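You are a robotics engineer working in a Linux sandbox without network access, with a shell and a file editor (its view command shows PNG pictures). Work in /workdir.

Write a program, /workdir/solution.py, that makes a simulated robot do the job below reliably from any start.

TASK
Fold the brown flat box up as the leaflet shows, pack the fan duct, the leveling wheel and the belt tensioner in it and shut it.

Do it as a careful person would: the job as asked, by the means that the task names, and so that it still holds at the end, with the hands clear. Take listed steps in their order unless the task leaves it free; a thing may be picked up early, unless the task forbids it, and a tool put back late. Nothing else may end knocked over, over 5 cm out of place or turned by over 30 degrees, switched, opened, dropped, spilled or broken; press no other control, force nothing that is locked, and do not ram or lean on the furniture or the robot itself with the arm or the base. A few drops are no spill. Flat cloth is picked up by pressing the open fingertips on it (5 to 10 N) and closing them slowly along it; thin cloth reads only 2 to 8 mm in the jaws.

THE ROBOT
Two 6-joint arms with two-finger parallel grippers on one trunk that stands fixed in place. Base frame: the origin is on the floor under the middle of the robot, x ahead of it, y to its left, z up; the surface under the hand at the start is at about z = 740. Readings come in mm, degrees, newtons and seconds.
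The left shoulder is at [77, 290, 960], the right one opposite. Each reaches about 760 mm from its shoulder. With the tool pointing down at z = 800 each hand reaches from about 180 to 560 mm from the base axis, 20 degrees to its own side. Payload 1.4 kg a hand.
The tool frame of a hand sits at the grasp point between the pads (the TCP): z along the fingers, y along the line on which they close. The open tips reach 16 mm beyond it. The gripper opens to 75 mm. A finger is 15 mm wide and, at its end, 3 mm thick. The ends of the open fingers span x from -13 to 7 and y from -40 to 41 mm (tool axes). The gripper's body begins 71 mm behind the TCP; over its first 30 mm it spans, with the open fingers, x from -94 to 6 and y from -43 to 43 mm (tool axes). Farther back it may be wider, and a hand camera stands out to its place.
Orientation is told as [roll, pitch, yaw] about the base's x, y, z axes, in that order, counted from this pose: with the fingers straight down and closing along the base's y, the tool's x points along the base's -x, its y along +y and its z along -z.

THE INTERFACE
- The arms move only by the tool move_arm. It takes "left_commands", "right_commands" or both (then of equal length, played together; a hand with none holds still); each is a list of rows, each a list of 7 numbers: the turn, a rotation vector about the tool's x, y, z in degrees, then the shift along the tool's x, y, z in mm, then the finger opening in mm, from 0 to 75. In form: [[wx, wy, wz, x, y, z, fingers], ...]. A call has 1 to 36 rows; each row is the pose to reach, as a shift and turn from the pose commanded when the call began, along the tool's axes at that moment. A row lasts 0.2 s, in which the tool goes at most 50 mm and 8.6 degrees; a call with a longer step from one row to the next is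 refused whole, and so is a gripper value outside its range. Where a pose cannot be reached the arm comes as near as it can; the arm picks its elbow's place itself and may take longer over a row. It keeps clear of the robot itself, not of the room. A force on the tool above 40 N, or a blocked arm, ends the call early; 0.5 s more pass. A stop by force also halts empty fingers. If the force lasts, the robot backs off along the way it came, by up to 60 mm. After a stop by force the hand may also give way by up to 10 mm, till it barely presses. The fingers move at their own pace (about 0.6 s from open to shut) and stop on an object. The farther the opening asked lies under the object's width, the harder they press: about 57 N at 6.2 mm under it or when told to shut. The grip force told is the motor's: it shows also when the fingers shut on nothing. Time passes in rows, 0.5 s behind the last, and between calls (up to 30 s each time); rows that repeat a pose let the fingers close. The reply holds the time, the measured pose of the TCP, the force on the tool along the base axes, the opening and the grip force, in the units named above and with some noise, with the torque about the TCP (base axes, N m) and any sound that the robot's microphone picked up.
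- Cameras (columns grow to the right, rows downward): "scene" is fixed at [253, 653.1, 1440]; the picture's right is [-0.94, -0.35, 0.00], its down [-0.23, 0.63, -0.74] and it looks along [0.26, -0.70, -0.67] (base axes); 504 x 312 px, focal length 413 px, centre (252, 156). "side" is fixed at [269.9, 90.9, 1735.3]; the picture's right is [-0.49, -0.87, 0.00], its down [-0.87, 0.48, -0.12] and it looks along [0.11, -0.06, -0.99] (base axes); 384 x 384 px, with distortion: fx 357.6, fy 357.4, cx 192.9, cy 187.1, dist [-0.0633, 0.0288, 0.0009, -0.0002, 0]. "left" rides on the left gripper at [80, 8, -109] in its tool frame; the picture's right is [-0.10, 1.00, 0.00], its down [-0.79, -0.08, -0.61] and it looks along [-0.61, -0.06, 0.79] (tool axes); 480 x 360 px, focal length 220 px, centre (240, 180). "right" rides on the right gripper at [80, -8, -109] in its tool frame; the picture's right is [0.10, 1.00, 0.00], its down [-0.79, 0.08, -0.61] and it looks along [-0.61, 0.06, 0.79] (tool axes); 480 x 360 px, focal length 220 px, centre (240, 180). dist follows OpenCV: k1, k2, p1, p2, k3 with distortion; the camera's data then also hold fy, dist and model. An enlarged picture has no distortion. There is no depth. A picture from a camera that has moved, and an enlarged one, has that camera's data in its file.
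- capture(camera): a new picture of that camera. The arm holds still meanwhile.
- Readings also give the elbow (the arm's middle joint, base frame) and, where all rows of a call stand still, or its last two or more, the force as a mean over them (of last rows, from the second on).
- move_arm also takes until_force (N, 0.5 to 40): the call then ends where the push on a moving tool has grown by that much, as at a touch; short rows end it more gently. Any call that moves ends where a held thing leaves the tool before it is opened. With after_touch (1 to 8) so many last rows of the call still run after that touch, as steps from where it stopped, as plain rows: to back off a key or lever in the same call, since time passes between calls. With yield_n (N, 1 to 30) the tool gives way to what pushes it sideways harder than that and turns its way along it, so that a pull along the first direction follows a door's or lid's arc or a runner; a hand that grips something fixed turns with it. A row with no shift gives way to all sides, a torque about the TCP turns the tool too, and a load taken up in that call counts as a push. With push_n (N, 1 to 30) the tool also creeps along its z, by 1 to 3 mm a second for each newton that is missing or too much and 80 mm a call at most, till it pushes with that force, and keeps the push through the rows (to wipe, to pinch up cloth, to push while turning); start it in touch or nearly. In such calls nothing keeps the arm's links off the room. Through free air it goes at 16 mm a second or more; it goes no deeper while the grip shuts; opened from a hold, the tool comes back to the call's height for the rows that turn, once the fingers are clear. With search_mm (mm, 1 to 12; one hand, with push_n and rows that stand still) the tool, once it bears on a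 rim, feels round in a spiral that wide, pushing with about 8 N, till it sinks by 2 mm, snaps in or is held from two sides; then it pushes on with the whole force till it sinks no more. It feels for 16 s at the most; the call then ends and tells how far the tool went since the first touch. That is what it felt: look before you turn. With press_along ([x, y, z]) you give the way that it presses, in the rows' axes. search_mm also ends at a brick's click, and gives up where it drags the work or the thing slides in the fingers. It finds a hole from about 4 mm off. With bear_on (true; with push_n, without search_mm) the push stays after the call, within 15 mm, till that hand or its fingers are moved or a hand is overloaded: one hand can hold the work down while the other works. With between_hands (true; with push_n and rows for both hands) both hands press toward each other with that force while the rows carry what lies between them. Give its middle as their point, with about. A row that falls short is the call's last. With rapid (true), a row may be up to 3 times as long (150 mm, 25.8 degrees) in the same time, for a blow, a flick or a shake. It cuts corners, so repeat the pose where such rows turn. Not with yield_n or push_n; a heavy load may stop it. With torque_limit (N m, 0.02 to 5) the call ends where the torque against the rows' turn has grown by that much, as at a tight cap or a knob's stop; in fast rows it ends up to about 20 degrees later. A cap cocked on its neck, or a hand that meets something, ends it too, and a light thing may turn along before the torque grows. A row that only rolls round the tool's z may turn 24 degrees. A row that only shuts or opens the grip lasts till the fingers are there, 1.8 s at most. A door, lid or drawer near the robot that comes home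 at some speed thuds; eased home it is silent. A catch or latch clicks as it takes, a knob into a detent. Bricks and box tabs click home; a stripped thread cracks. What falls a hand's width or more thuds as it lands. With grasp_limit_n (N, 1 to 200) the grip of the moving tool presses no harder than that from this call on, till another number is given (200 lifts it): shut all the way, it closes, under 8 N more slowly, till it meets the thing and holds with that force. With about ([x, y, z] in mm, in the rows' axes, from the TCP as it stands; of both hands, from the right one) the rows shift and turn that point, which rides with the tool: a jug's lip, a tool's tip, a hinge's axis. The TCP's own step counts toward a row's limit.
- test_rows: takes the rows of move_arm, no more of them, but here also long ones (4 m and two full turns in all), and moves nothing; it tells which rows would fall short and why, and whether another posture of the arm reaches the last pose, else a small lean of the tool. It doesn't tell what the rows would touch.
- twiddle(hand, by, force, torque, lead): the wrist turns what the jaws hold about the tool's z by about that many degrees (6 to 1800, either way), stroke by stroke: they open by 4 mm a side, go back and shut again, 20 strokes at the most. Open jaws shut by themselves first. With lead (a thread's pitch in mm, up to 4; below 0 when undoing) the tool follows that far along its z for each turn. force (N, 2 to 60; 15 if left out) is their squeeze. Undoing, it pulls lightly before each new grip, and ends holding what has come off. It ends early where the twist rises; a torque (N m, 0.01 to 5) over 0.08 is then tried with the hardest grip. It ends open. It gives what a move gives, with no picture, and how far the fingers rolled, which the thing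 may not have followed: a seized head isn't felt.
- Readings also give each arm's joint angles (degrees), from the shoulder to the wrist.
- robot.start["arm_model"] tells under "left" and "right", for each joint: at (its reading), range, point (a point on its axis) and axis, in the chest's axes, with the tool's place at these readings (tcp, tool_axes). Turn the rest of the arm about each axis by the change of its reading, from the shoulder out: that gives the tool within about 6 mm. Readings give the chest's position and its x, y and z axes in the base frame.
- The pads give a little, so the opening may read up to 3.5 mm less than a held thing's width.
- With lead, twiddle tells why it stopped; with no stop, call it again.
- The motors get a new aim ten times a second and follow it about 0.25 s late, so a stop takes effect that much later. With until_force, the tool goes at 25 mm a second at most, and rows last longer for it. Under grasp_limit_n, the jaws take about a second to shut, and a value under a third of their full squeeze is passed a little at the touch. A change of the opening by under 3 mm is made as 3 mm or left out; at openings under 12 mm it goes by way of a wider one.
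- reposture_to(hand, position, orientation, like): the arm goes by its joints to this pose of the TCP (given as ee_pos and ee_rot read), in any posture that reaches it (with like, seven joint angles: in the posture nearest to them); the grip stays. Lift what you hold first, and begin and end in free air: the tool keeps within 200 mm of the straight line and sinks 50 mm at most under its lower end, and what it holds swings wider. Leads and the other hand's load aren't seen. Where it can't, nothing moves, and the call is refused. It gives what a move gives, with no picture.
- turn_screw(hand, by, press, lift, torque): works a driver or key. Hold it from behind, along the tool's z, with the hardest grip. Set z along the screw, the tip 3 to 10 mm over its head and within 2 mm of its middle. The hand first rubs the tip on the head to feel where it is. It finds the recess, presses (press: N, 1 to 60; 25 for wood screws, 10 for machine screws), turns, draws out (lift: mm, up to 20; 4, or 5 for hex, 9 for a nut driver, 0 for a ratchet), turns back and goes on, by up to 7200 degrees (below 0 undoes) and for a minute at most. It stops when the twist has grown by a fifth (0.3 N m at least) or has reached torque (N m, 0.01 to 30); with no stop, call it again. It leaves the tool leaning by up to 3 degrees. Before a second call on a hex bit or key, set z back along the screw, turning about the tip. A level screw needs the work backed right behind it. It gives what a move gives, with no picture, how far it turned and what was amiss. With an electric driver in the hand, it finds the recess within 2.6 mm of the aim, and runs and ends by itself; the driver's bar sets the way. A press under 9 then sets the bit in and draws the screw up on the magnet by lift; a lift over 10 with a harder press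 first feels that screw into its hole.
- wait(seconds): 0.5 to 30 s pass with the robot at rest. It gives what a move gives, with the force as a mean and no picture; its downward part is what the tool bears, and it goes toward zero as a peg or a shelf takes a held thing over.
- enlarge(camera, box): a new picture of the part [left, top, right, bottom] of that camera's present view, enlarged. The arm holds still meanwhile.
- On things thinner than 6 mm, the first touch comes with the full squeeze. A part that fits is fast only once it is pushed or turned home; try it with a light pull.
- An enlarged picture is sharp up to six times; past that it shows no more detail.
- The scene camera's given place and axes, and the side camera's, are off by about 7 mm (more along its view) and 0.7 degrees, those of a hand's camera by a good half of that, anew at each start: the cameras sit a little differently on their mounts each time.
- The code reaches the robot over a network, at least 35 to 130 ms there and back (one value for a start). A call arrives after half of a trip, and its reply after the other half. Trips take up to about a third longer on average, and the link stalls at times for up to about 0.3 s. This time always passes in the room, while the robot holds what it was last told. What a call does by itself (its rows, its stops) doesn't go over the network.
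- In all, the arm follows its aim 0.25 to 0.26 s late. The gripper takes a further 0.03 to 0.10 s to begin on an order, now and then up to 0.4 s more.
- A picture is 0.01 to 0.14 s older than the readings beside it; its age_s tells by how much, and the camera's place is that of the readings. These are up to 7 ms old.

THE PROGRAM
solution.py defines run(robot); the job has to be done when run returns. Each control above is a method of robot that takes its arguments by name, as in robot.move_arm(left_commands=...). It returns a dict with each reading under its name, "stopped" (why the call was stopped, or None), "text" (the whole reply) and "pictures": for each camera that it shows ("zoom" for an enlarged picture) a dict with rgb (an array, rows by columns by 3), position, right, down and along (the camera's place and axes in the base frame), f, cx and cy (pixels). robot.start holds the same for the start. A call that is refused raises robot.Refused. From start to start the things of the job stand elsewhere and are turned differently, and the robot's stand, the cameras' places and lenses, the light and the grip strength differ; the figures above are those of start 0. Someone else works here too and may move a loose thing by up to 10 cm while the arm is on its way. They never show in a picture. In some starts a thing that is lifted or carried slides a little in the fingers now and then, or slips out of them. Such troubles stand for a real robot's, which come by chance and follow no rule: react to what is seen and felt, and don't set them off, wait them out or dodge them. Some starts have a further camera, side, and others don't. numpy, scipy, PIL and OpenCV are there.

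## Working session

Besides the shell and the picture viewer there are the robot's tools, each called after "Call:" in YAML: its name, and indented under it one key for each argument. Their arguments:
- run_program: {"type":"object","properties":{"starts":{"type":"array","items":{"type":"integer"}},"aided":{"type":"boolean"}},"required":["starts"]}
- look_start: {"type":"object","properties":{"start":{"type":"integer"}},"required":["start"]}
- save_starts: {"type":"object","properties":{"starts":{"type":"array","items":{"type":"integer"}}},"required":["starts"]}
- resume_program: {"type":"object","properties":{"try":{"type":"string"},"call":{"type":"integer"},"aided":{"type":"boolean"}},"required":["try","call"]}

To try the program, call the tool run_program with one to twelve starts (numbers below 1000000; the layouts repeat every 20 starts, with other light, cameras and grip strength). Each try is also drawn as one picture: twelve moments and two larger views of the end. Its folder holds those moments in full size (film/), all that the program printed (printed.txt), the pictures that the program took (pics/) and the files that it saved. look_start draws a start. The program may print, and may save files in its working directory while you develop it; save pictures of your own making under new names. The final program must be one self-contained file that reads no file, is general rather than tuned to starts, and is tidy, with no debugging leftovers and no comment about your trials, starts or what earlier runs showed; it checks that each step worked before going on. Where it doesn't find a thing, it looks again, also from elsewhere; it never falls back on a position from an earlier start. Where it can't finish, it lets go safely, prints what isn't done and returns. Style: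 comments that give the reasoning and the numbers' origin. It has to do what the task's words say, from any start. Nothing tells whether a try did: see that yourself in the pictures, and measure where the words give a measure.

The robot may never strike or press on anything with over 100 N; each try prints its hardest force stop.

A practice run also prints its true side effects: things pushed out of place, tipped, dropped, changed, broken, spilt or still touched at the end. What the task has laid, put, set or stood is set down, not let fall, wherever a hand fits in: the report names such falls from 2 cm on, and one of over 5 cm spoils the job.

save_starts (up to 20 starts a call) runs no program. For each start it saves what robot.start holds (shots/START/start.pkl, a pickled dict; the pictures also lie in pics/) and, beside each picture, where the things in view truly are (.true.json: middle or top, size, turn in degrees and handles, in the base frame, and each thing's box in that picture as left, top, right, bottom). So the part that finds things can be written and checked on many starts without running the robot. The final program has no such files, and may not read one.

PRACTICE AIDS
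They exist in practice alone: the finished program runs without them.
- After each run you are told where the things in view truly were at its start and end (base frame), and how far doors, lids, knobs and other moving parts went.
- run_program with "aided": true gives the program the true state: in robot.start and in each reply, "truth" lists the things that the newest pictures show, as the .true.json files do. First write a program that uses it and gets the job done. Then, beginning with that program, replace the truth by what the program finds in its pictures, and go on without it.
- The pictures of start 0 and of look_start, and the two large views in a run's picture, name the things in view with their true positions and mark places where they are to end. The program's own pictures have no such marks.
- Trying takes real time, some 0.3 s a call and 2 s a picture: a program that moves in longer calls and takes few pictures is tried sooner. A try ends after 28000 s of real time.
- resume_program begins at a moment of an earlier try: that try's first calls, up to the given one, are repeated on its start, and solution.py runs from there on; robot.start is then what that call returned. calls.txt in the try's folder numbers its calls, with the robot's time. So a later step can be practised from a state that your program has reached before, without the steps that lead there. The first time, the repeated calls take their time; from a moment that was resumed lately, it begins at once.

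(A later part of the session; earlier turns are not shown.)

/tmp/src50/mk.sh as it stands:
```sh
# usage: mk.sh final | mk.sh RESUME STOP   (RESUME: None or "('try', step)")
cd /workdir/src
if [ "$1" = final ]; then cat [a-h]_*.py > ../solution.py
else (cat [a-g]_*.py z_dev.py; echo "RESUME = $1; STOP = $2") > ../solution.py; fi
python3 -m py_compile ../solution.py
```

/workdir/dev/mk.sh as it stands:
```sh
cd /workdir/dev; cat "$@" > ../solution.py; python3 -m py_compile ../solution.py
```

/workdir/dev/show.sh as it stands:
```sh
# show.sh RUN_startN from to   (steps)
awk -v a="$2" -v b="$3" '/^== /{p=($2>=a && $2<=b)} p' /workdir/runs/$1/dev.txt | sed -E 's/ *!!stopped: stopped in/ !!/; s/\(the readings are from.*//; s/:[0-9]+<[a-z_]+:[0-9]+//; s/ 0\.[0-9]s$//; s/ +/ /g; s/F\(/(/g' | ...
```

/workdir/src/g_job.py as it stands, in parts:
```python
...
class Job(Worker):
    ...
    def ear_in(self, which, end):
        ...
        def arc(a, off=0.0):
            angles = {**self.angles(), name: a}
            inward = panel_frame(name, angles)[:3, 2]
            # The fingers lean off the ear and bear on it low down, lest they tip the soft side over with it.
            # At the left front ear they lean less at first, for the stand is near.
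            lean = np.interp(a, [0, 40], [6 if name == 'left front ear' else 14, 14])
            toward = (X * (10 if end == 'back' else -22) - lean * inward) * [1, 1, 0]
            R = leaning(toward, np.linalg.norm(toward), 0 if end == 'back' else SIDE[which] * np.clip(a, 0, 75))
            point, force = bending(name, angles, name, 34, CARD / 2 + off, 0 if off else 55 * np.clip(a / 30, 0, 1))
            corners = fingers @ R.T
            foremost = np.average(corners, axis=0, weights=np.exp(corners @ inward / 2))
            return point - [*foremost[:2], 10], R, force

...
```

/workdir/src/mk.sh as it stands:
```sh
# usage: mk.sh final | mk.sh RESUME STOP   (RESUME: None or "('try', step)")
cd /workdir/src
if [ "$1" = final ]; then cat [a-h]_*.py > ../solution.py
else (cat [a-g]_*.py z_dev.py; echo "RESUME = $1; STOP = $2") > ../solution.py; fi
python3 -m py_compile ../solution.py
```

```bash
cd /workdir; sed -i 's/lean = np.interp(a, \[0, 40\], \[6 if/lean = np.interp(a, [0, 70], [6 if/' src/g_job.py; sh src/mk.sh None None; python3 dev/dry.py 0 2>&1 | tail -8 | cut -c1-200
```

```text
## 0 t 456 calls 159 pics 90 (370, 135, 108) [15, 24, 15]
  fold the right back ear in: [slide:171] l slab 22;
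  fold the right front ear in: [above:107] r clamp 1/4;
  fold the left front ear in: [ear_in:113] r slab 16;
  pack the fan duct: [pack:395] r slab 23; [pack:396] r slab 23;
  shut the lid: [shut:469] apart 33;
```

Call:
run_program:
  starts: [2,1,7,9,16,18]
  aided: true

```text
start 2: the program ran to its end; ended at 581 s after 297 calls; force stops 0; side effects: none; picture: runs/056_start2/film.png
truly, at the start (base frame, mm): brown flat box middle [417.0, 220.0, 741.0], turned -79.0 degrees; fan duct middle [458.0, -70.0, 753.0], turned -61.0 degrees; brown flat box inside top [419.0, 220.0, 743.0], turned -79.0 degrees; leveling wheel middle [532.0, -38.0, 753.0], turned -67.0 degrees; belt tensioner middle [605.0, -7.0, 753.0], turned -75.0 degrees; folded green t-shirt middle [380.0, -528.0, 750.0], turned -1.0 degrees; brown flat box inner wall middle [282.0, 193.0, 741.0], turned to 0.0 degrees (shut 90.0, open 0.0); brown flat box wall top middle [306.0, 198.0, 741.0], turned to -0.0 degrees (shut 90.0, open 0.0); brown flat box front wall middle [331.0, 202.0, 741.0], turned to -0.0 degrees (shut 90.0, open 0.0); brown flat box right front ear middle [349.0, 101.0, 741.0], turned to -0.0 degrees (shut 90.0, open 0.0); brown flat box left front ear middle [308.0, 303.0, 741.0], turned to -0.0 degrees (shut 90.0, open 0.0); brown flat box right side middle [437.0, 118.0, 741.0], turned to 0.0 degrees (shut 90.0, open 0.0); brown flat box left side middle [397.0, 321.0, 741.0], turned to 0.0 degrees (shut 90.0, open 0.0); brown flat box back wall middle [504.0, 237.0, 741.0], turned to -0.0 degrees (shut 90.0, open 0.0); brown flat box right back ear middle [523.0, 136.0, 741.0], turned to 0.0 degrees (shut 90.0, open 0.0); brown flat box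 left back ear middle [483.0, 338.0, 741.0], turned to 0.0 degrees (shut 90.0, open 0.0)
truly, at the end (base frame, mm): brown flat box middle [361.0, 144.0, 741.0], turned 15.0 degrees; fan duct middle [321.0, 159.0, 752.0], turned 14.0 degrees; brown flat box inside top [361.0, 146.0, 743.0], turned 15.0 degrees; leveling wheel middle [387.0, 182.0, 752.0], turned -23.0 degrees; belt tensioner middle [367.0, 132.0, 752.0], turned 12.0 degrees; brown flat box left front ear middle [325.0, 69.0, 763.0], turned to 89.5 degrees (shut 90.0, open 0.0); brown flat box wall top middle [378.0, 83.0, 784.0], turned to 93.8 degrees (shut 90.0, open 0.0); brown flat box back wall middle [344.0, 209.0, 763.0], turned to 87.3 degrees (shut 90.0, open 0.0); brown flat box front wall middle [378.0, 79.0, 763.0], turned to 89.3 degrees (shut 90.0, open 0.0); brown flat box right back ear middle [400.0, 220.0, 762.0], turned to 89.4 degrees (shut 90.0, open 0.0); brown flat box left back ear middle [290.0, 191.0, 763.0], turned to 89.3 degrees (shut 90.0, open 0.0); brown flat box inner wall middle [377.0, 86.0, 763.0], turned to 85.3 degrees (shut 90.0, open 0.0); spares tray middle [532.0, -38.0, 744.0], turned -67.0 degrees; brown flat box lid flap middle [376.0, 91.0, 761.0], turned to 83.9 degrees (shut 90.0, open 0.0); brown flat box lid middle [360.0, 151.0, 781.0], turned to 95.6 degrees (shut 90.0, open 0.0); brown flat box left side middle [283.0, 123.0, 763.0], turned to 89.7 degrees (shut 90.0, open 0.0)
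truly, parts that move: brown flat box inner wall turns from 90 (shut) to 0 (open) degrees: 0 at the start, -9.4 to 108.2 on the way, 85.3 at the end; brown flat box wall top turns from 90 (shut) to 0 (open) degrees: -0 at the start, -0 to 96.2 on the way, 93.8 at the end; brown flat box front wall turns from 90 (shut) to 0 (open) degrees: -0 at the start, -0 to 94.1 on the way, 89.3 at the end; brown flat box right front ear turns from 90 (shut) to 0 (open) degrees: -0 at the start, -18.9 to 150.2 on the way, 89.6 at the end; brown flat box left front ear turns from 90 (shut) to 0 (open) degrees: -0 at the start, -9.9 to 140.9 on the way, 89.5 at the end; brown flat box right side turns from 90 (shut) to 0 (open) degrees: 0 at the start, -0.1 to 142.8 on the way, 91.6 at the end; brown flat box left side turns from 90 (shut) to 0 (open) degrees: 0 at the start, 0 to 139.1 on the way, 89.7 at the end; brown flat box back wall turns from 90 (shut) to 0 (open) degrees: -0 at the start, -1.4 to 88.3 on the way, 87.3 at the end
fold the right wing in: not yet
The box is folded, packed and shut.

start 1: the program ran to its end; ended at 372 s after 225 calls; force stops 0; side effects: none; picture: runs/056_start1/film.png
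truly, at the start (base frame, mm): brown flat box middle [329.0, 150.0, 741.0], turned -106.0 degrees; fan duct middle [351.0, -102.0, 753.0], turned -106.0 degrees; brown flat box inside top [331.0, 149.0, 743.0], turned -106.0 degrees; leveling wheel middle [425.0, -132.0, 753.0], turned -112.0 degrees; belt tensioner middle [499.0, -162.0, 753.0], turned -120.0 degrees; brown flat box left side middle [357.0, 249.0, 741.0], turned to 0.0 degrees (shut 90.0, open 0.0); brown flat box back wall middle [414.0, 126.0, 741.0], turned to -0.0 degrees (shut 90.0, open 0.0); folded green t-shirt middle [280.0, -628.0, 750.0], turned -1.0 degrees; brown flat box left back ear middle [442.0, 225.0, 741.0], turned to 0.0 degrees (shut 90.0, open 0.0); brown flat box front wall middle [244.0, 174.0, 741.0], turned to -0.0 degrees (shut 90.0, open 0.0); brown flat box left front ear middle [271.0, 274.0, 741.0], turned to -0.0 degrees (shut 90.0, open 0.0); brown flat box wall top middle [220.0, 181.0, 741.0], turned to -0.0 degrees (shut 90.0, open 0.0); brown flat box right side middle [301.0, 51.0, 741.0], turned to 0.0 degrees (shut 90.0, open 0.0); brown flat box right back ear middle [385.0, 27.0, 741.0], turned to 0.0 degrees (shut 90.0, open 0.0); brown flat box lid middle [494.0, 103.0, 741.0], turned to -0.0 degrees (shut 90.0, open 0.0); brown flat box inner wall middle [197.0, 188.0, 741.0], turned to 0.0 degrees (shut 90.0, open 0.0)
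truly, at the end (base frame, mm): brown flat box middle [369.0, 153.0, 741.0], turned -5.0 degrees; fan duct middle [351.0, -102.0, 753.0], turned -106.0 degrees; brown flat box inside top [369.0, 154.0, 743.0], turned -5.0 degrees; leveling wheel middle [425.0, -132.0, 753.0], turned -112.0 degrees; belt tensioner middle [499.0, -162.0, 753.0], turned -120.0 degrees; spares tray middle [425.0, -132.0, 744.0], turned -112.0 degrees; brown flat box left lid wing middle [290.0, 333.0, 749.0], turned to 1.1 degrees (shut 90.0, open 0.0); brown flat box lid flap middle [389.0, 401.0, 753.0], turned to -0.0 degrees (shut 90.0, open 0.0); brown flat box lid middle [383.0, 323.0, 748.0], turned to -1.1 degrees (shut 90.0, open 0.0); brown flat box wall top middle [361.0, 62.0, 780.0], turned to 48.7 degrees (shut 90.0, open 0.0); brown flat box inner wall middle [362.0, 75.0, 799.0], turned to 26.1 degrees (shut 90.0, open 0.0); brown flat box left back ear middle [313.0, 222.0, 767.0], turned to 86.1 degrees (shut 90.0, open 0.0); brown flat box back wall middle [376.0, 241.0, 743.0], turned to 4.4 degrees (shut 90.0, open 0.0); brown flat box front wall middle [362.0, 73.0, 759.0], turned to 53.5 degrees (shut 90.0, open 0.0); brown flat box right lid wing middle [475.0, 318.0, 749.0], turned to 1.2 degrees (shut 90.0, open 0.0); brown flat box left front ear middle [305.0, 90.0, 767.0], turned to 80.5 degrees (shut 90.0, open 0.0)
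truly, parts that move: brown flat box left side turns from 90 (shut) to 0 (open) degrees: 0 at the start, 0 to 139.9 on the way, 80.7 at the end; brown flat box back wall turns from 90 (shut) to 0 (open) degrees: -0 at the start, -0 to 20.1 on the way, 4.4 at the end; brown flat box left back ear turns from 90 (shut) to 0 (open) degrees: 0 at the start, -11.5 to 151.4 on the way, 86.1 at the end; brown flat box front wall turns from 90 (shut) to 0 (open) degrees: -0 at the start, -0 to 94.6 on the way, 53.5 at the end; brown flat box left front ear turns from 90 (shut) to 0 (open) degrees: -0 at the start, -11.5 to 137.1 on the way, 80.5 at the end; brown flat box wall top turns from 90 (shut) to 0 (open) degrees: -0 at the start, -0 to 90.7 on the way, 48.7 at the end; brown flat box right side turns from 90 (shut) to 0 (open) degrees: 0 at the start, -0.1 to 143 on the way, 83.5 at the end; brown flat box right back ear turns from 90 (shut) to 0 (open) degrees: 0 at the start, -19.4 to 156.9 on the way, 89.4 at the end
fold the right front ear in: not yet
lock the front wall: not yet
lock the front wall: not yet
lock the front wall: not yet
lock the front wall: not yet
lock the front wall: not yet
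Not done: could not lock the front wall.

start 7: the program ran to its end; ended at 458 s after 260 calls; force stops 2, the hardest at 40 N; side effects: none; picture: runs/056_start7/film.png
truly, at the start (base frame, mm): brown flat box middle [425.0, 127.0, 741.0], turned -101.0 degrees; fan duct middle [427.0, -137.0, 753.0], turned -78.0 degrees; brown flat box inside top [427.0, 127.0, 743.0], turned -101.0 degrees; leveling wheel middle [506.0, -128.0, 753.0], turned -84.0 degrees; belt tensioner middle [586.0, -120.0, 753.0], turned -92.0 degrees; brown flat box inner wall middle [290.0, 154.0, 741.0], turned to 0.0 degrees (shut 90.0, open 0.0); brown flat box wall top middle [314.0, 150.0, 741.0], turned to -0.0 degrees (shut 90.0, open 0.0); brown flat box front wall middle [338.0, 145.0, 741.0], turned to -0.0 degrees (shut 90.0, open 0.0); brown flat box right front ear middle [316.0, 44.0, 741.0], turned to -0.0 degrees (shut 90.0, open 0.0); brown flat box left front ear middle [357.0, 246.0, 741.0], turned to -0.0 degrees (shut 90.0, open 0.0); brown flat box right side middle [405.0, 26.0, 741.0], turned to 0.0 degrees (shut 90.0, open 0.0); spares tray middle [506.0, -128.0, 744.0], turned -84.0 degrees; brown flat box left side middle [445.0, 229.0, 741.0], turned to 0.0 degrees (shut 90.0, open 0.0); brown flat box right back ear middle [491.0, 9.0, 741.0], turned to 0.0 degrees (shut 90.0, open 0.0); brown flat box back wall middle [512.0, 110.0, 741.0], turned to -0.0 degrees (shut 90.0, open 0.0); brown flat box left back ear middle [531.0, 211.0, 741.0], turned to 0.0 degrees (shut 90.0, open 0.0)
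truly, at the end (base frame, mm): brown flat box middle [373.0, 159.0, 741.0], turned -6.0 degrees; fan duct middle [427.0, -137.0, 753.0], turned -78.0 degrees; brown flat box inside top [373.0, 161.0, 743.0], turned -6.0 degrees; leveling wheel middle [506.0, -128.0, 753.0], turned -84.0 degrees; belt tensioner middle [586.0, -120.0, 753.0], turned -92.0 degrees; brown flat box left lid wing middle [300.0, 343.0, 742.0], turned to 1.2 degrees (shut 90.0, open 0.0); brown flat box lid flap middle [400.0, 408.0, 742.0], turned to -0.0 degrees (shut 90.0, open 0.0); brown flat box lid middle [392.0, 330.0, 742.0], turned to -0.0 degrees (shut 90.0, open 0.0); brown flat box left back ear middle [319.0, 229.0, 767.0], turned to 90.0 degrees (shut 90.0, open 0.0); spares tray middle [506.0, -128.0, 744.0], turned -84.0 degrees; brown flat box inner wall middle [362.0, 60.0, 796.0], turned to 1.4 degrees (shut 90.0, open 0.0); brown flat box wall top middle [362.0, 59.0, 771.0], turned to 53.3 degrees (shut 90.0, open 0.0); brown flat box back wall middle [383.0, 247.0, 742.0], turned to 0.0 degrees (shut 90.0, open 0.0); brown flat box right lid wing middle [484.0, 322.0, 745.0], turned to 12.2 degrees (shut 90.0, open 0.0); brown flat box front wall middle [364.0, 76.0, 755.0], turned to 37.3 degrees (shut 90.0, open 0.0); brown flat box right back ear middle [439.0, 217.0, 765.0], turned to 86.4 degrees (shut 90.0, open 0.0)
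truly, parts that move: brown flat box inner wall turns from 90 (shut) to 0 (open) degrees: 0 at the start, -10.3 to 21.8 on the way, 1.4 at the end; brown flat box wall top turns from 90 (shut) to 0 (open) degrees: -0 at the start, -0.8 to 106.5 on the way, 53.3 at the end; brown flat box front wall turns from 90 (shut) to 0 (open) degrees: -0 at the start, -0.1 to 98.1 on the way, 37.3 at the end; brown flat box right front ear turns from 90 (shut) to 0 (open) degrees: -0 at the start, -27.1 to 155.1 on the way, 86.9 at the end; brown flat box left front ear turns from 90 (shut) to 0 (open) degrees: -0 at the start, -6.3 to 160.5 on the way, 85.9 at the end; brown flat box right side turns from 90 (shut) to 0 (open) degrees: 0 at the start, 0 to 145.9 on the way, 84.9 at the end; brown flat box left side turns from 90 (shut) to 0 (open) degrees: 0 at the start, 0 to 137.4 on the way, 79.5 at the end; brown flat box right back ear turns from 90 (shut) to 0 (open) degrees: 0 at the start, -27 to 155 on the way, 86.4 at the end
lock the front wall: not yet
lock the front wall: stopped in row 6 (right hand): the force on the tool passed its limit at 40 N (the readings are from after the stop); the commanded pose is now the measured one
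lock the front wall: stopped in row 5 (right hand): the force on the tool passed its limit at 40 N (the readings are from after the stop); the commanded pose is now the measured one
lock the front wall: not yet
lock the front wall: not yet
Not done: could not lock the front wall.

start 9: the program ran to its end; ended at 569 s after 288 calls; force stops 0; side effects: none; picture: runs/056_start9/film.png
truly, at the start (base frame, mm): brown flat box middle [392.0, 67.0, 741.0], turned -76.0 degrees; fan duct middle [386.0, -228.0, 753.0], turned -60.0 degrees; brown flat box inside top [394.0, 67.0, 743.0], turned -76.0 degrees; leveling wheel middle [459.0, -196.0, 753.0], turned -66.0 degrees; belt tensioner middle [532.0, -163.0, 753.0], turned -74.0 degrees; brown flat box left front ear middle [280.0, 146.0, 741.0], turned to -0.0 degrees (shut 90.0, open 0.0); brown flat box front wall middle [306.0, 46.0, 741.0], turned to -0.0 degrees (shut 90.0, open 0.0); brown flat box wall top middle [282.0, 40.0, 741.0], turned to -0.0 degrees (shut 90.0, open 0.0); brown flat box left side middle [368.0, 167.0, 741.0], turned to 0.0 degrees (shut 90.0, open 0.0); brown flat box inner wall middle [258.0, 35.0, 741.0], turned to 0.0 degrees (shut 90.0, open 0.0); spares tray middle [459.0, -196.0, 744.0], turned -66.0 degrees; brown flat box right front ear middle [328.0, -54.0, 741.0], turned to -0.0 degrees (shut 90.0, open 0.0); brown flat box left back ear middle [453.0, 187.0, 741.0], turned to 0.0 degrees (shut 90.0, open 0.0); brown flat box back wall middle [478.0, 88.0, 741.0], turned to -0.0 degrees (shut 90.0, open 0.0); brown flat box right side middle [416.0, -33.0, 741.0], turned to 0.0 degrees (shut 90.0, open 0.0); brown flat box right back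 ear middle [501.0, -13.0, 741.0], turned to 0.0 degrees (shut 90.0, open 0.0)
truly, at the end (base frame, mm): brown flat box middle [372.0, 137.0, 741.0], turned 17.0 degrees; fan duct middle [330.0, 154.0, 752.0], turned 18.0 degrees; brown flat box inside top [372.0, 138.0, 743.0], turned 17.0 degrees; leveling wheel middle [399.0, 172.0, 752.0], turned -4.0 degrees; belt tensioner middle [378.0, 119.0, 752.0], turned 17.0 degrees; spares tray middle [459.0, -196.0, 744.0], turned -66.0 degrees; brown flat box wall top middle [391.0, 76.0, 784.0], turned to 94.2 degrees (shut 90.0, open 0.0); brown flat box front wall middle [392.0, 73.0, 763.0], turned to 89.4 degrees (shut 90.0, open 0.0); brown flat box back wall middle [353.0, 201.0, 763.0], turned to 87.3 degrees (shut 90.0, open 0.0); brown flat box inner wall middle [390.0, 79.0, 763.0], turned to 84.9 degrees (shut 90.0, open 0.0); brown flat box lid flap middle [389.0, 84.0, 761.0], turned to 83.9 degrees (shut 90.0, open 0.0); brown flat box right back ear middle [408.0, 214.0, 763.0], turned to 89.4 degrees (shut 90.0, open 0.0); brown flat box left back ear middle [299.0, 180.0, 763.0], turned to 89.3 degrees (shut 90.0, open 0.0); brown flat box left side middle [294.0, 113.0, 763.0], turned to 89.7 degrees (shut 90.0, open 0.0); brown flat box right front ear middle [443.0, 92.0, 763.0], turned to 89.6 degrees (shut 90.0, open 0.0); brown flat box left lid wing middle [299.0, 119.0, 765.0], turned to 94.6 degrees (shut 90.0, open 0.0)
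truly, parts that move: brown flat box left front ear turns from 90 (shut) to 0 (open) degrees: -0 at the start, -15 to 141.3 on the way, 89.5 at the end; brown flat box front wall turns from 90 (shut) to 0 (open) degrees: -0 at the start, -0 to 94.1 on the way, 89.4 at the end; brown flat box wall top turns from 90 (shut) to 0 (open) degrees: -0 at the start, -0 to 97.4 on the way, 94.2 at the end; brown flat box left side turns from 90 (shut) to 0 (open) degrees: 0 at the start, -0.1 to 141.6 on the way, 89.7 at the end; brown flat box inner wall turns from 90 (shut) to 0 (open) degrees: 0 at the start, -9.7 to 109.3 on the way, 84.9 at the end; brown flat box right front ear turns from 90 (shut) to 0 (open) degrees: -0 at the start, -16.6 to 147.6 on the way, 89.6 at the end; brown flat box left back ear turns from 90 (shut) to 0 (open) degrees: 0 at the start, -15 to 154.7 on the way, 89.3 at the end; brown flat box back wall turns from 90 (shut) to 0 (open) degrees: -0 at the start, -0 to 87.9 on the way, 87.3 at the end
The box is folded, packed and shut.

start 16: the program ran to its end; ended at 585 s after 300 calls; force stops 0; side effects: none; picture: runs/056_start16/film.png
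truly, at the start (base frame, mm): brown flat box middle [377.0, 181.0, 741.0], turned -79.0 degrees; fan duct middle [374.0, -80.0, 753.0], turned -69.0 degrees; brown flat box inside top [378.0, 181.0, 743.0], turned -79.0 degrees; leveling wheel middle [451.0, -59.0, 753.0], turned -75.0 degrees; belt tensioner middle [529.0, -39.0, 753.0], turned -83.0 degrees; brown flat box front wall middle [290.0, 163.0, 741.0], turned to -0.0 degrees (shut 90.0, open 0.0); brown flat box wall top middle [266.0, 159.0, 741.0], turned to -0.0 degrees (shut 90.0, open 0.0); brown flat box left side middle [356.0, 282.0, 741.0], turned to 0.0 degrees (shut 90.0, open 0.0); brown flat box left front ear middle [268.0, 264.0, 741.0], turned to -0.0 degrees (shut 90.0, open 0.0); brown flat box inner wall middle [241.0, 154.0, 741.0], turned to 0.0 degrees (shut 90.0, open 0.0); brown flat box back wall middle [463.0, 198.0, 741.0], turned to -0.0 degrees (shut 90.0, open 0.0); brown flat box right side middle [397.0, 79.0, 741.0], turned to 0.0 degrees (shut 90.0, open 0.0); brown flat box right front ear middle [308.0, 62.0, 741.0], turned to -0.0 degrees (shut 90.0, open 0.0); spares tray middle [451.0, -59.0, 744.0], turned -75.0 degrees; brown flat box left back ear middle [442.0, 299.0, 741.0], turned to 0.0 degrees (shut 90.0, open 0.0); brown flat box right back ear middle [483.0, 97.0, 741.0], turned to 0.0 degrees (shut 90.0, open 0.0)
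truly, at the end (base frame, mm): brown flat box middle [371.0, 136.0, 741.0], turned 19.0 degrees; fan duct middle [331.0, 148.0, 752.0], turned 19.0 degrees; brown flat box inside top [371.0, 137.0, 743.0], turned 19.0 degrees; leveling wheel middle [397.0, 169.0, 752.0], turned -28.0 degrees; belt tensioner middle [378.0, 120.0, 752.0], turned 19.0 degrees; spares tray middle [451.0, -59.0, 744.0], turned -75.0 degrees; brown flat box left front ear middle [340.0, 58.0, 763.0], turned to 89.5 degrees (shut 90.0, open 0.0); brown flat box wall top middle [392.0, 75.0, 785.0], turned to 90.3 degrees (shut 90.0, open 0.0); brown flat box back wall middle [349.0, 200.0, 763.0], turned to 87.2 degrees (shut 90.0, open 0.0); brown flat box front wall middle [393.0, 72.0, 763.0], turned to 89.3 degrees (shut 90.0, open 0.0); brown flat box inner wall middle [390.0, 79.0, 763.0], turned to 88.8 degrees (shut 90.0, open 0.0); brown flat box right back ear middle [405.0, 214.0, 763.0], turned to 89.4 degrees (shut 90.0, open 0.0); brown flat box lid flap middle [389.0, 83.0, 761.0], turned to 83.9 degrees (shut 90.0, open 0.0); brown flat box left back ear middle [297.0, 177.0, 763.0], turned to 89.3 degrees (shut 90.0, open 0.0); brown flat box left side middle [294.0, 109.0, 763.0], turned to 89.7 degrees (shut 90.0, open 0.0); brown flat box right front ear middle [443.0, 93.0, 763.0], turned to 89.5 degrees (shut 90.0, open 0.0)
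truly, parts that move: brown flat box front wall turns from 90 (shut) to 0 (open) degrees: -0 at the start, -0 to 94.9 on the way, 89.3 at the end; brown flat box wall top turns from 90 (shut) to 0 (open) degrees: -0 at the start, -0 to 96.8 on the way, 90.3 at the end; brown flat box left side turns from 90 (shut) to 0 (open) degrees: 0 at the start, 0 to 139.4 on the way, 89.7 at the end; brown flat box left front ear turns from 90 (shut) to 0 (open) degrees: -0 at the start, -10.5 to 140.6 on the way, 89.5 at the end; brown flat box inner wall turns from 90 (shut) to 0 (open) degrees: 0 at the start, -10.1 to 108.2 on the way, 88.8 at the end; brown flat box back wall turns from 90 (shut) to 0 (open) degrees: -0 at the start, -0.1 to 87.9 on the way, 87.2 at the end; brown flat box right side turns from 90 (shut) to 0 (open) degrees: 0 at the start, -0.1 to 142.1 on the way, 90.2 at the end; brown flat box right front ear turns from 90 (shut) to 0 (open) degrees: -0 at the start, -17 to 147.7 on the way, 89.5 at the end
The box is folded, packed and shut.

start 18: the program ran to its end; ended at 578 s after 289 calls; force stops 0; side effects: none; picture: runs/056_start18/film.png
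truly, at the start (base frame, mm): brown flat box middle [362.0, 222.0, 741.0], turned -115.0 degrees; fan duct middle [385.0, -33.0, 753.0], turned -85.0 degrees; brown flat box inside top [364.0, 221.0, 743.0], turned -115.0 degrees; leveling wheel middle [465.0, -34.0, 753.0], turned -91.0 degrees; belt tensioner middle [545.0, -35.0, 753.0], turned -99.0 degrees; folded green t-shirt middle [330.0, -528.0, 750.0], turned -1.0 degrees; brown flat box front wall middle [282.0, 259.0, 741.0], turned to -0.0 degrees (shut 90.0, open 0.0); brown flat box wall top middle [260.0, 270.0, 741.0], turned to -0.0 degrees (shut 90.0, open 0.0); brown flat box left side middle [406.0, 316.0, 741.0], turned to 0.0 degrees (shut 90.0, open 0.0); brown flat box inner wall middle [237.0, 280.0, 741.0], turned to 0.0 degrees (shut 90.0, open 0.0); brown flat box left front ear middle [324.0, 354.0, 741.0], turned to -0.0 degrees (shut 90.0, open 0.0); brown flat box right side middle [319.0, 129.0, 741.0], turned to 0.0 degrees (shut 90.0, open 0.0); brown flat box back wall middle [442.0, 185.0, 741.0], turned to -0.0 degrees (shut 90.0, open 0.0); brown flat box right front ear middle [237.0, 167.0, 741.0], turned to -0.0 degrees (shut 90.0, open 0.0); brown flat box left back ear middle [485.0, 278.0, 741.0], turned to 0.0 degrees (shut 90.0, open 0.0); brown flat box right back ear middle [398.0, 92.0, 741.0], turned to 0.0 degrees (shut 90.0, open 0.0)
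truly, at the end (base frame, mm): brown flat box middle [369.0, 146.0, 741.0], turned 18.0 degrees; brown flat box inside top [369.0, 147.0, 743.0], turned 18.0 degrees; leveling wheel middle [395.0, 182.0, 752.0], turned -47.0 degrees; belt tensioner middle [374.0, 129.0, 752.0], turned 17.0 degrees; spares tray middle [465.0, -34.0, 744.0], turned -91.0 degrees; brown flat box left front ear middle [337.0, 69.0, 763.0], turned to 89.5 degrees (shut 90.0, open 0.0); brown flat box back wall middle [349.0, 210.0, 763.0], turned to 87.3 degrees (shut 90.0, open 0.0); brown flat box wall top middle [389.0, 85.0, 784.0], turned to 94.1 degrees (shut 90.0, open 0.0); brown flat box right back ear middle [404.0, 223.0, 762.0], turned to 89.4 degrees (shut 90.0, open 0.0); brown flat box left back ear middle [296.0, 189.0, 763.0], turned to 89.3 degrees (shut 90.0, open 0.0); brown flat box front wall middle [390.0, 82.0, 763.0], turned to 89.4 degrees (shut 90.0, open 0.0); brown flat box inner wall middle [387.0, 89.0, 763.0], turned to 85.0 degrees (shut 90.0, open 0.0); brown flat box lid flap middle [386.0, 93.0, 761.0], turned to 84.0 degrees (shut 90.0, open 0.0); brown flat box lid middle [367.0, 153.0, 781.0], turned to 95.5 degrees (shut 90.0, open 0.0); brown flat box left side middle [292.0, 121.0, 763.0], turned to 89.7 degrees (shut 90.0, open 0.0); brown flat box right front ear middle [440.0, 102.0, 763.0], turned to 89.6 degrees (shut 90.0, open 0.0)
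truly, parts that move: brown flat box front wall turns from 90 (shut) to 0 (open) degrees: -0 at the start, -0 to 96 on the way, 89.4 at the end; brown flat box wall top turns from 90 (shut) to 0 (open) degrees: -0 at the start, -7.3 to 97.2 on the way, 94.1 at the end; brown flat box left side turns from 90 (shut) to 0 (open) degrees: 0 at the start, 0 to 136.8 on the way, 89.7 at the end; brown flat box inner wall turns from 90 (shut) to 0 (open) degrees: 0 at the start, -9.2 to 102.4 on the way, 85 at the end; brown flat box left front ear turns from 90 (shut) to 0 (open) degrees: -0 at the start, -4.7 to 143 on the way, 89.5 at the end; brown flat box right side turns from 90 (shut) to 0 (open) degrees: 0 at the start, -0.1 to 142.9 on the way, 90.9 at the end; brown flat box back wall turns from 90 (shut) to 0 (open) degrees: -0 at the start, -0.6 to 88.6 on the way, 87.3 at the end; brown flat box right front ear turns from 90 (shut) to 0 (open) degrees: -0 at the start, -19.1 to 145.8 on the way, 89.6 at the end
The box is folded, packed and shut.
```

```bash
cd /workdir; sh dev/show.sh 056_start1 6 10 150 | grep -v "travel\|take\|slide\|release"
```

```text
== 6 fold the right front ear in (call 94)
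 97 LOOK lr [sc 208 n 267 sh 0.78 su 11] at(374 156 83) err(2 -0 0)
 98 160 ear_in:1198 L(28 25 2) g0 (-1 -0 13) R(-101 -100 14) g0 (3 -2 1) | box(375 152 85 0) RS 71
 99 162 steer R(-81 -53 18) g0 (0 -0 -1) 
100 164 steer R(-39 -45 25) g0 (5 -6 -2) 
101 165 steer R(-28 -55 23) g0 (-6 5 2) 
102 169 ear_in:1201 L(28 25 2) g0 (0 -1 13) R(-28 -56 23) g0 (-2 1 1) 
103 171 ear_in:1205 L(26 26 69) g0 (0 1 -2) R(-41 -33 71) g0 (0 1 -2) | box(374 152 85 0)
105 LOOK lr [sc 173 n 219 sh 0.81 su 11] at(374 156 86) err(4 -0 1) RS 76/71 RFE -2/-7
PRINT fold the right front ear in: not yet
108 LOOK lr [sc 195 n 251 sh 0.80 su 14] at(374 154 85) err(2 -0 0)
111 LOOK lr [sc 217 n 271 sh 0.82 su 15] at(376 155 86) err(3 -2 1)
114 LOOK lr [sc 199 n 266 sh 0.78 su 3] at(376 155 86) err(3 -2 1)
115 181 ear_in:1198 L(28 24 2) g0 (0 -0 15) R(-109 -103 8) g0 (-0 -0 -0) | box(373 154 85 0) RS 67
116 184 steer R(-79 -53 20) g0 (-4 6 -0) | RFE 57 RS 77
117 186 steer R(-47 -48 22) g0 (-2 3 1) | RFE 129 RS 73
118 187 steer R(-28 -60 27) g0 (-4 3 1) | RFE 158
119 190 ear_in:1201 L(27 25 2) g0 (0 -1 14) R(-28 -60 27) g0 (-1 2 1) 
120 193 ear_in:1205 L(25 25 68) g0 (1 0 -4) R(-43 -38 70) g0 (-0 0 -1) | RFE 90
122 LOOK lr [sc 214 n 232 sh 0.85 su 2] at(374 155 86) err(1 -1 1) RS 74/72 RFE 86/90
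== 7 fold the left front ear in (call 122)
125 LOOK lr [sc 216 n 265 sh 0.80 su 1] at(374 156 86) err(2 -1 1)
126 200 ear_in:1198 L(26 26 2) g0 (-0 -1 13) R(-107 103 13) g0 (1 -0 1) 
127 203 steer R(-80 59 21) g0 (1 -1 -1) | LFE 61 LS 79
128 205 steer R(-41 44 24) g0 (-4 3 1) | LFE 124 LS 77
129 206 steer R(-33 50 15) g0 (-1 -1 -0) | LFE 137
130 210 ear_in:1201 L(26 26 2) g0 (-1 -1 12) R(-33 50 14) g0 (-1 -0 1) 
131 212 ear_in:1205 L(25 27 69) g0 (-1 -1 -2) R(-42 37 71) g0 (-0 1 -1) | LFE 78
133 LOOK lr [sc 165 n 183 sh 0.82 su 2] at(374 156 86) err(3 -1 1) LS 77/76 LFE 84/78
== 8 start the front wall (call 133)
136 LOOK lr [sc 242 n 257 sh 0.88 su 3] at(373 156 86) err(2 -0 1) LFE 84/78
137 222 start_front:1224 L(28 26 -0) g0 (-0 -1 21) R(-143 -1 7) g51 (1 0 5) 
138 224 start_front:1225 L(25 26 0) g0 (5 -2 21) R(-126 1 9) g52 (-12 3 4) 
139 227 steer R(-118 1 44) g49 (-8 -1 1) | box(372 154 86 0) IW 12 WT 13 FW 11
140 228 steer R(-114 1 51) g49 (-12 4 3) | IW 14 WT 19
141 229 steer R(-94 0 53) g49 (-6 2 3) | WT 62 FW 1
142 232 start_front:1233 L(26 27 0) g0 (4 -1 21) R(-88 -0 51) g49 (-5 1 2) | IW 10 WT 67 FW 7
143 235 start_front:1234 L(25 26 69) g0 (-0 -4 -1) R(-147 2 71) g49 (-0 1 -0) | IW 1 WT 35 FW 0
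145 LOOK lr [sc 259 n 274 sh 0.88 su 1] at(373 157 86) err(3 -1 0) FW 3/0 WT 23/35 IW 9/1 LFE 83/78
== 9 raise the front wall (call 145)
148 LOOK lr [sc 264 n 283 sh 0.88 su 2] at(373 156 86) err(2 -1 0) WT 23/35 IW 10/1 LFE 83/78
149 241 front_up:1258 L(1 26 -0) g0 (3 -1 20) R(-114 -1 35) g40 (-2 1 -0) | WT 40 FW 3
150 243 front_up:1262 R(-122 -0 30) g2 (-0 1 0) | IW 4 WT 47 FW 7
151 247 front_up:1268 R(-60 0 77) g2 (-16 6 -2) | box(371 153 85 0) IW -10 WT 2 FW 93 LS 75 LFE 101 RFE 99
152 252 front_up:1270 L(1 27 -0) g0 (3 -1 20) R(-60 0 78) g2 (-6 -2 -0) | box(371 154 85 0)
153 256 front_up:1272 L(-0 28 6) g0 (1 -4 -4) R(-108 -0 100) g36 (1 -0 -1) | box(370 154 85 0) IW 1 WT 22 LFE 78 FW 42 RFE 90
154 258 front_up:1275 L(-0 26 70) g0 (0 -0 -2) R(-133 0 110) g39 (4 -6 -1) 
156 LOOK lr [sc 328 n 324 sh 0.90 su 2] at(371 156 86) err(2 -1 1) FW 43/42 WT 19/22 IW 3/1 LS 75/75 LFE 82/78 RS 73/72 RFE 90/90
== 10 lock the front wall (call 156)
159 LOOK lr [sc 316 n 309 sh 0.90 su 2] at(371 156 86) err(2 -0 1)
160 264 front_over L(25 27 -1) g0 (2 -2 21) R(-138 2 30) g0 (-0 0 -0) 
161 267 steer R(-79 -0 83) g0 (-6 6 1) | FW 71 LFE 83
162 268 steer R(-62 -0 77) g0 (-7 5 0) | WT 28 FW 83 LFE 87
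163 270 steer R(-42 -0 68) g14 (-2 0 2) | IW 7 WT 45 FW 95 LFE 108 RFE 109
164 272 steer R(-56 -4 53) g53 (1 2 6) | WT 57 IW 10 LS 78 LFE 111 RFE 112 RS 78
165 274 steer R(-62 -3 35) g58 (1 2 6) | WT 90 FW 87 IW 14 LFE 97 RFE 107 LS 90 RS 92
166 276 steer R(-54 -2 40) g37 (-1 2 8) | box(370 153 85 0) IW 16 FW 85 LFE 91 RFE 103
167 278 front_over R(-50 -2 40) g33 (-0 -3 12) | WT 72 IW 50 RFE 101 LS 87
168 279 front_over R(-50 -2 39) g33 (-5 2 9) | IW 52
169 281 front_over R(-69 7 45) g60 (-1 4 -0) | WT 77 IW 37 FW 80 LFE 89 RFE 89 RS 88
170 283 front_over L(24 27 68) g0 (1 -1 -2) R(-82 2 100) g70 (5 -4 0) | IW 25 WT 49 LS 81 FW 54 LFE 80 RS 84
172 LOOK lr [sc 309 n 308 sh 0.88 su 10] at(371 156 86) err(3 -1 1) FW 52/54 WT 43/49 IW 32/25 LS 81/81 LFE 80/80 RS 82/84 RFE 92/88
PRINT lock the front wall: not yet
175 LOOK lr [sc 312 n 325 sh 0.87 su 4] at(370 156 86) err(3 0 1) WT 44/49 IW 33/25
176 291 front_over L(26 26 1) g0 (4 -2 23) R(-83 -3 52) g40 (-1 -0 2) | IW 30 WT 64
177 293 steer R(-53 -3 38) g40 (-2 2 5) | WT 70 IW 33 FW 85 RFE 108 LS 89 LFE 119 RS 87
178 295 steer R(-54 -4 45) g36 (1 -3 9) | IW 37 LS 92 RS 90
179 297 front_over R(-51 -4 45) g33 (-3 -1 13) | WT 62 IW 48 FW 88 RFE 94 RS 85
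180 299 front_over R(-50 -4 46) g33 (-4 1 11) | box(369 153 85 0) LFE 117
181 300 front_over R(-74 3 53) g60 (-4 5 0) | WT 71 IW 34 FW 76 LFE 88 LS 85 RFE 88
182 302 front_over L(24 26 69) g0 (0 -2 -1) R(-82 1 100) g70 (5 -4 1) | IW 25 WT 49 LS 81 FW 54 LFE 80
184 LOOK lr [sc 315 n 313 sh 0.89 su 8] at(370 156 86) err(3 -1 1) FW 52/54 WT 43/49 IW 33/25 LS 81/81 LFE 79/80 RS 84/84 RFE 91/88
PRINT lock the front wall: not yet
187 LOOK lr [sc 312 n 330 sh 0.86 su 4] at(369 156 86) err(3 -0 1) WT 43/49 IW 33/25
188 311 front_over L(25 27 1) g0 (0 -1 20) R(-84 -2 52) g40 (0 -2 1) | IW 30 WT 62
189 312 steer R(-53 -2 38) g40 (-1 1 6) | WT 70 IW 33 FW 85 RFE 106 LS 88 LFE 118 RS 87
190 315 steer R(-51 -2 44) g36 (1 -0 8) | IW 37 FW 88 LS 92 LFE 120 RS 89
191 317 front_over R(-49 -3 44) g34 (-3 -0 15) | WT 59 IW 49 RFE 94 RS 85
192 318 front_over R(-49 -3 45) g34 (-4 1 10) 
193 320 front_over R(-73 0 50) g60 (1 -0 0) | WT 72 IW 35 FW 76 LFE 88 LS 86 RFE 88
194 322 front_over L(24 26 69) g0 (1 -1 -1) R(-83 1 99) g70 (2 -1 -0) | IW 25 WT 49 LS 81 FW 54 LFE 80
196 LOOK lr [sc 320 n 313 sh 0.90 su 9] at(370 157 86) err(4 -1 1) FW 52/54 WT 43/49 IW 34/25 LS 82/81 LFE 79/80 RS 84/84 RFE 92/88
PRINT lock the front wall: not yet
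199 LOOK lr [sc 317 n 326 sh 0.88 su 4] at(369 156 86) err(3 -0 1) WT 43/49 IW 34/25
200 330 front_over L(25 27 1) g0 (2 -1 20) R(-84 -2 52) g40 (-1 0 2) | IW 30 WT 62
201 332 steer R(-52 -2 37) g40 (-1 2 4) | WT 69 IW 33 FW 87 RFE 107 LS 89 LFE 120 RS 87
202 334 steer R(-51 -3 44) g37 (-1 -0 7) | FW 90 LS 92 LFE 124
203 336 front_over R(-48 -3 44) g34 (-4 -0 13) | WT 60 IW 46 RFE 96 RS 85
204 338 front_over R(-48 -3 44) g34 (-2 -1 11) 
205 339 front_over R(-73 3 49) g60 (-3 2 1) | WT 72 IW 36 FW 78 LFE 88 LS 86 RFE 88
206 341 front_over L(24 26 68) g0 (0 2 -2) R(-83 2 101) g70 (1 -1 -0) | IW 25 WT 49 LS 81 FW 54 LFE 80
208 LOOK lr [sc 326 n 319 sh 0.91 su 9] at(370 157 86) err(4 -0 1) FW 52/54 WT 43/49 IW 34/25 LS 82/81 LFE 79/80 RS 84/84 RFE 92/88
PRINT lock the front wall: not yet
211 LOOK lr [sc 327 n 345 sh 0.86 su 3] at(369 157 86) err(4 0 1) WT 43/49 IW 34/25
212 350 front_over L(26 27 1) g0 (2 -0 21) R(-84 -3 52) g40 (-1 0 2) | IW 30 WT 63
213 352 steer R(-53 -3 37) g40 (-1 1 4) | WT 69 IW 34 FW 84 RFE 106 LS 88 LFE 117 RS 87
214 354 steer R(-52 -4 43) g35 (-3 1 7) | WT 66 IW 42 FW 87 LS 92
215 356 front_over R(-50 -3 43) g34 (1 -5 15) | WT 60 IW 50 RFE 93 RS 84
216 357 front_over R(-49 -4 44) g34 (-3 -0 10) 
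217 359 front_over R(-71 3 47) g60 (-3 3 -0) | WT 73 IW 37 FW 79 LFE 88 LS 87 RFE 88 RS 87
218 361 front_over L(24 25 69) g0 (1 -0 -2) R(-83 2 98) g70 (-0 0 0) | IW 26 WT 49 FW 54 LS 81 LFE 80 RS 84
220 LOOK lr [sc 291 n 301 sh 0.87 su 8] at(369 157 86) err(4 0 1) FW 52/54 WT 42/49 IW 34/26 LS 82/81 LFE 79/80 RS 84/84 RFE 92/88
PRINT lock the front wall: not yet
PRINT Not done: could not lock the front wall.
221 363 let_go:900 L(48 31 118) g20 (-1 1 -3) 
222 364 let_go:900 R(-82 -1 149) g74 (-6 7 -2) 
225 372 
END {'LS': 81, 'BW': 4, 'LBE': 86, 'FW': 54, 'LFE': 80, 'WT': 49, 'RS': 84, 'RBE': 89, 'LID': -1, 'IW': 26, 'RFE': 88, 'RW': 1, 'LW': 1, 'LF': 0}
```

```bash
cd /workdir; sh dev/show.sh 056_start7 8 10 150 | grep -v "travel\|take\|slide\|release" | head -75
```

```text
== 8 start the front wall (call 120)
124 LOOK l [sc 152 n 161 sh 0.89 su 6] at(394 173 83) err(4 4 1) LFE 86/92
128 LOOK l [sc 172 n 176 sh 0.91 su 1] at(374 158 84) err(2 1 1) LFE 86/92
131 LOOK lr [sc 221 n 233 sh 0.84 su 13] at(376 154 84) err(-2 -1 1)
134 LOOK lr [sc 223 n 232 sh 0.86 su 2] at(376 154 84) err(-2 -1 1)
135 228 start_front:1224 L(27 26 1) g0 (-0 -1 22) R(-143 -0 16) g52 (-0 0 10) 
136 230 start_front:1225 L(24 26 1) g0 (5 -2 21) R(-127 -1 17) g50 (-12 2 7) | box(375 156 84 0)
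137 233 steer R(-124 -1 40) g50 (-9 -1 0) | IW 7 WT 8 FW 7
138 234 steer R(-119 -1 49) g50 (-14 3 2) | IW 13 WT 14 FW 9
139 235 steer R(-120 -1 45) g50 (-11 -1 3) | FW 7
140 236 steer R(-119 -1 44) g50 (-14 1 3) 
141 237 steer R(-119 -1 43) g50 (-16 4 4) 
142 238 steer R(-107 -0 50) g50 (-11 -1 6) | IW 22 WT 36 FW -0
143 239 steer R(-63 -1 58) g49 (-5 0 2) | IW 17 FW 12 WT 99
144 242 start_front:1233 L(24 26 1) g0 (5 -1 22) R(-59 -1 58) g49 (-5 0 2) | WT 106
145 244 start_front:1234 L(24 26 69) g0 (-2 3 -1) R(-145 0 72) g49 (0 2 0) | IW 7 WT 57 FW 1
147 LOOK lr [sc 197 n 225 sh 0.81 su 1] at(375 155 84) err(-1 -0 0) FW 2/1 WT 47/57 IW 14/7
== 9 raise the front wall (call 147)
150 LOOK lr [sc 257 n 257 sh 0.87 su 3] at(375 156 84) err(-0 -0 0)
151 250 front_up:1258 L(-1 25 1) g0 (3 -1 22) R(-101 -1 49) g40 (-2 1 1) | WT 71 FW 4
152 254 front_up:1262 R(-125 -0 32) g2 (-1 -1 -0) | box(374 156 84 0) IW 3 WT 53
153 258 front_up:1268 R(-61 0 80) g2 (3 -8 2) | IW -10 WT -0 FW 97 LFE 107 RFE 114
154 263 front_up:1270 L(-1 25 1) g0 (4 -1 21) R(-61 0 80) g2 (-2 -4 2) 
155 267 front_up:1272 L(-1 27 8) g0 (1 -0 -4) R(-109 0 100) g36 (-0 -0 -1) | IW 0 WT 29 LFE 92 FW 48 RFE 89
156 269 front_up:1275 L(-1 26 69) g0 (1 1 -1) R(-133 0 109) g39 (1 -0 -3) 
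158 LOOK lr [sc 264 n 251 sh 0.94 su 3] at(374 157 84) err(1 -0 0) FW 47/48 WT 20/29 IW 12/0 LS 64/64 LFE 91/92 RS 70/68 RFE 88/89
== 10 lock the front wall (call 158)
161 LOOK lr [sc 278 n 271 sh 0.90 su 2] at(374 156 84) err(0 -0 0) WT 18/29 IW 12/0
162 275 front_over L(24 24 0) g0 (3 -2 21) R(-129 0 44) g0 (-1 -0 0) 
163 278 steer R(-70 -2 86) g0 (-3 2 1) | WT 34 FW 76
164 279 steer R(-56 -2 80) g0 (3 -5 1) | WT 43 FW 85 RFE 95 LFE 97
165 281 steer R(-44 0 69) g14 (-3 -0 3) | IW 4 WT 54 FW 96 LS 72 RFE 117 LFE 119 RS 74
166 283 steer R(-55 -1 55) g52 (0 0 6) | WT 70 IW 9 FW 91 RFE 114 LS 80 RS 82
167 285 steer R(-61 -0 43) g57 (-0 1 10) | WT 87 IW 12 FW 88 RFE 109 LS 92 RS 90
168 287 steer R(-52 1 48) g38 (-4 2 13) | IW 14 RFE 104
169 289 front_over R(-54 1 53) g30 (-5 -1 17) | WT 85
170 291 front_over R(-53 1 54) g30 (-6 1 14) 
171 292 front_over R(-73 -1 63) g60 (2 -2 2) | IW 10 FW 78 RFE 88 LS 85 LFE 99 RS 87
172 295 front_over L(23 25 68) g0 (-0 2 -2) R(-85 2 97) g70 (2 0 -1) | box(374 160 84 0) IW 2 WT 41 FW 55 LS 80 LFE 92 RS 85
174 LOOK lr [sc 293 n 297 sh 0.93 su 9] at(375 158 84) err(-2 -1 0) FW 53/55 WT 34/41 IW 11/2 LS 80/80 LFE 92/92 RS 81/85 RFE 90/89
PRINT lock the front wall: not yet
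177 LOOK lr [sc 285 n 266 sh 0.90 su 5] at(375 160 84) err(-0 -1 0) WT 34/41 IW 11/2
178 303 front_over L(22 24 0) g0 (2 -2 20) R(-116 1 50) g0 (-1 1 -0) 
179 305 steer R(-62 -2 77) g0 (-2 1 -1) | WT 44 FW 83
180 306 steer R(-52 -2 71) g0 (-5 3 3) | WT 54 FW 90 RFE 94 LFE 98
181 308 steer R(-43 -2 70) g51 (3 -4 11) | WT 79 FW 83 LS 83 RFE 91
182 310 steer R(-92 3 21) g58 (1 -1 0) !! row 6 (right hand): the force on the tool passed its limit at 40 N 
PRINT lock the front wall: stopped in row 6 (right hand): the force on the tool passed its limit at 40 N 
183 312 let_go:900 L(42 28 51) g20 (-1 -0 -1) | box(374 161 84 0)
184 313 let_go:900 R(-103 4 70) g75 (2 -1 -1) 
188 LOOK lr [sc 143 n 278 sh 0.67 su 5] [sc 403 n 390 sh 0.95 su 35] at(373 157 85) err(-4 1 1) FW 27/27 WT 29/49 IW 25/2 LS 80/80 LFE 89/84 RS 87/85 
191 LOOK lr [sc 247 n 238 sh 0.94 su 6] at(373 160 85) err(-1 1 1) WT 32/49 IW 21/2
192 327 front_up L(5 25 -0) g0 (4 -1 27) R(-78 -2 75) g40 (-3 0 1) | WT 55 FW 51
193 331 front_up R(-128 2 43) g2 (-5 0 2) | IW -1 FW 6
194 335 front_up R(-65 -0 88) g2 (-4 -4 3) | IW -10 WT 6 FW 92 LFE 100 RFE 108 RS 83
195 340 front_up L(5 25 -0) g0 (4 -1 27) R(-65 0 87) g2 (-9 -2 2) | RFE 111
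196 345 front_up L(2 24 5) g0 (1 -3 2) R(-108 1 97) g36 (0 1 -1) | box(373 159 84 0) IW 2 WT 36 LFE 92 FW 38 RFE 89
197 347 front_up L(1 26 62) g0 (0 -1 -2) R(-133 2 107) g39 (4 -3 -1) 
199 LOOK lr [sc 302 n 281 sh 0.94 su 4] at(373 158 84) err(-1 -0 0) FW 38/38 WT 24/36 IW 14/2 LS 79/79 LFE 89/92 RS 86/83 RFE 89/89
202 LOOK lr [sc 280 n 274 sh 0.89 su 2] at(373 159 84) err(0 -0 0) WT 22/36 IW 16/2
203 353 front_over L(29 26 -1) g0 (3 -0 24) R(-137 2 24) g0 (-1 2 0) 
204 355 steer R(-72 -2 78) g0 (-7 5 -0) | WT 39 FW 76
205 357 steer R(-54 -2 74) g0 (-5 1 1) | WT 51 FW 88 RFE 92 LFE 96
206 358 steer R(-49 -1 67) g14 (-6 1 4) | IW 5 WT 62 FW 92 RFE 105 LS 82 LFE 104
207 360 steer R(-46 -2 71) g52 (0 -0 11) | WT 86 FW 76 LS 84 RFE 89 LFE 94 RS 86
208 362 steer R(-93 6 22) g59 (2 -2 -0) !! row 5 (right hand): the force on the tool passed its limit at 40 N 
PRINT lock the front wall: stopped in row 5 (right hand): the force on the tool passed its limit at 40 N 
209 363 let_go:900 L(45 30 51) g20 (-0 -2 -2) | box(374 161 84 0)
210 365 let_go:900 R(-105 8 72) g75 (3 -2 -2) 
214 LOOK lr [sc 144 n 284 sh 0.68 su 5] [sc 401 n 390 sh 0.95 su 36] at(371 156 85) err(-5 2 1) FW 26/26 WT 31/53 IW 26/1 LS 80/80 LFE 86/84 RS 87/85 
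217 LOOK lr [sc 273 n 246 sh 0.96 su 5] at(372 158 85) err(-3 1 1) WT 34/53 IW 22/1
218 378 front_up L(2 27 -0) g0 (4 -0 25) R(-78 -1 75) g40 (-2 1 1) | WT 58 FW 49
219 382 front_up R(-128 2 43) g2 (-2 -1 2) | box(374 160 84 0) WT 56 FW 5
220 387 front_up R(-65 1 89) g2 (2 -11 4) | box(373 160 84 0) IW -10 WT 6 FW 92 LFE 97 RFE 105 RS 84
221 392 front_up L(1 27 -0) g0 (4 -1 26) R(-65 1 88) g2 (-4 -4 4) 
```

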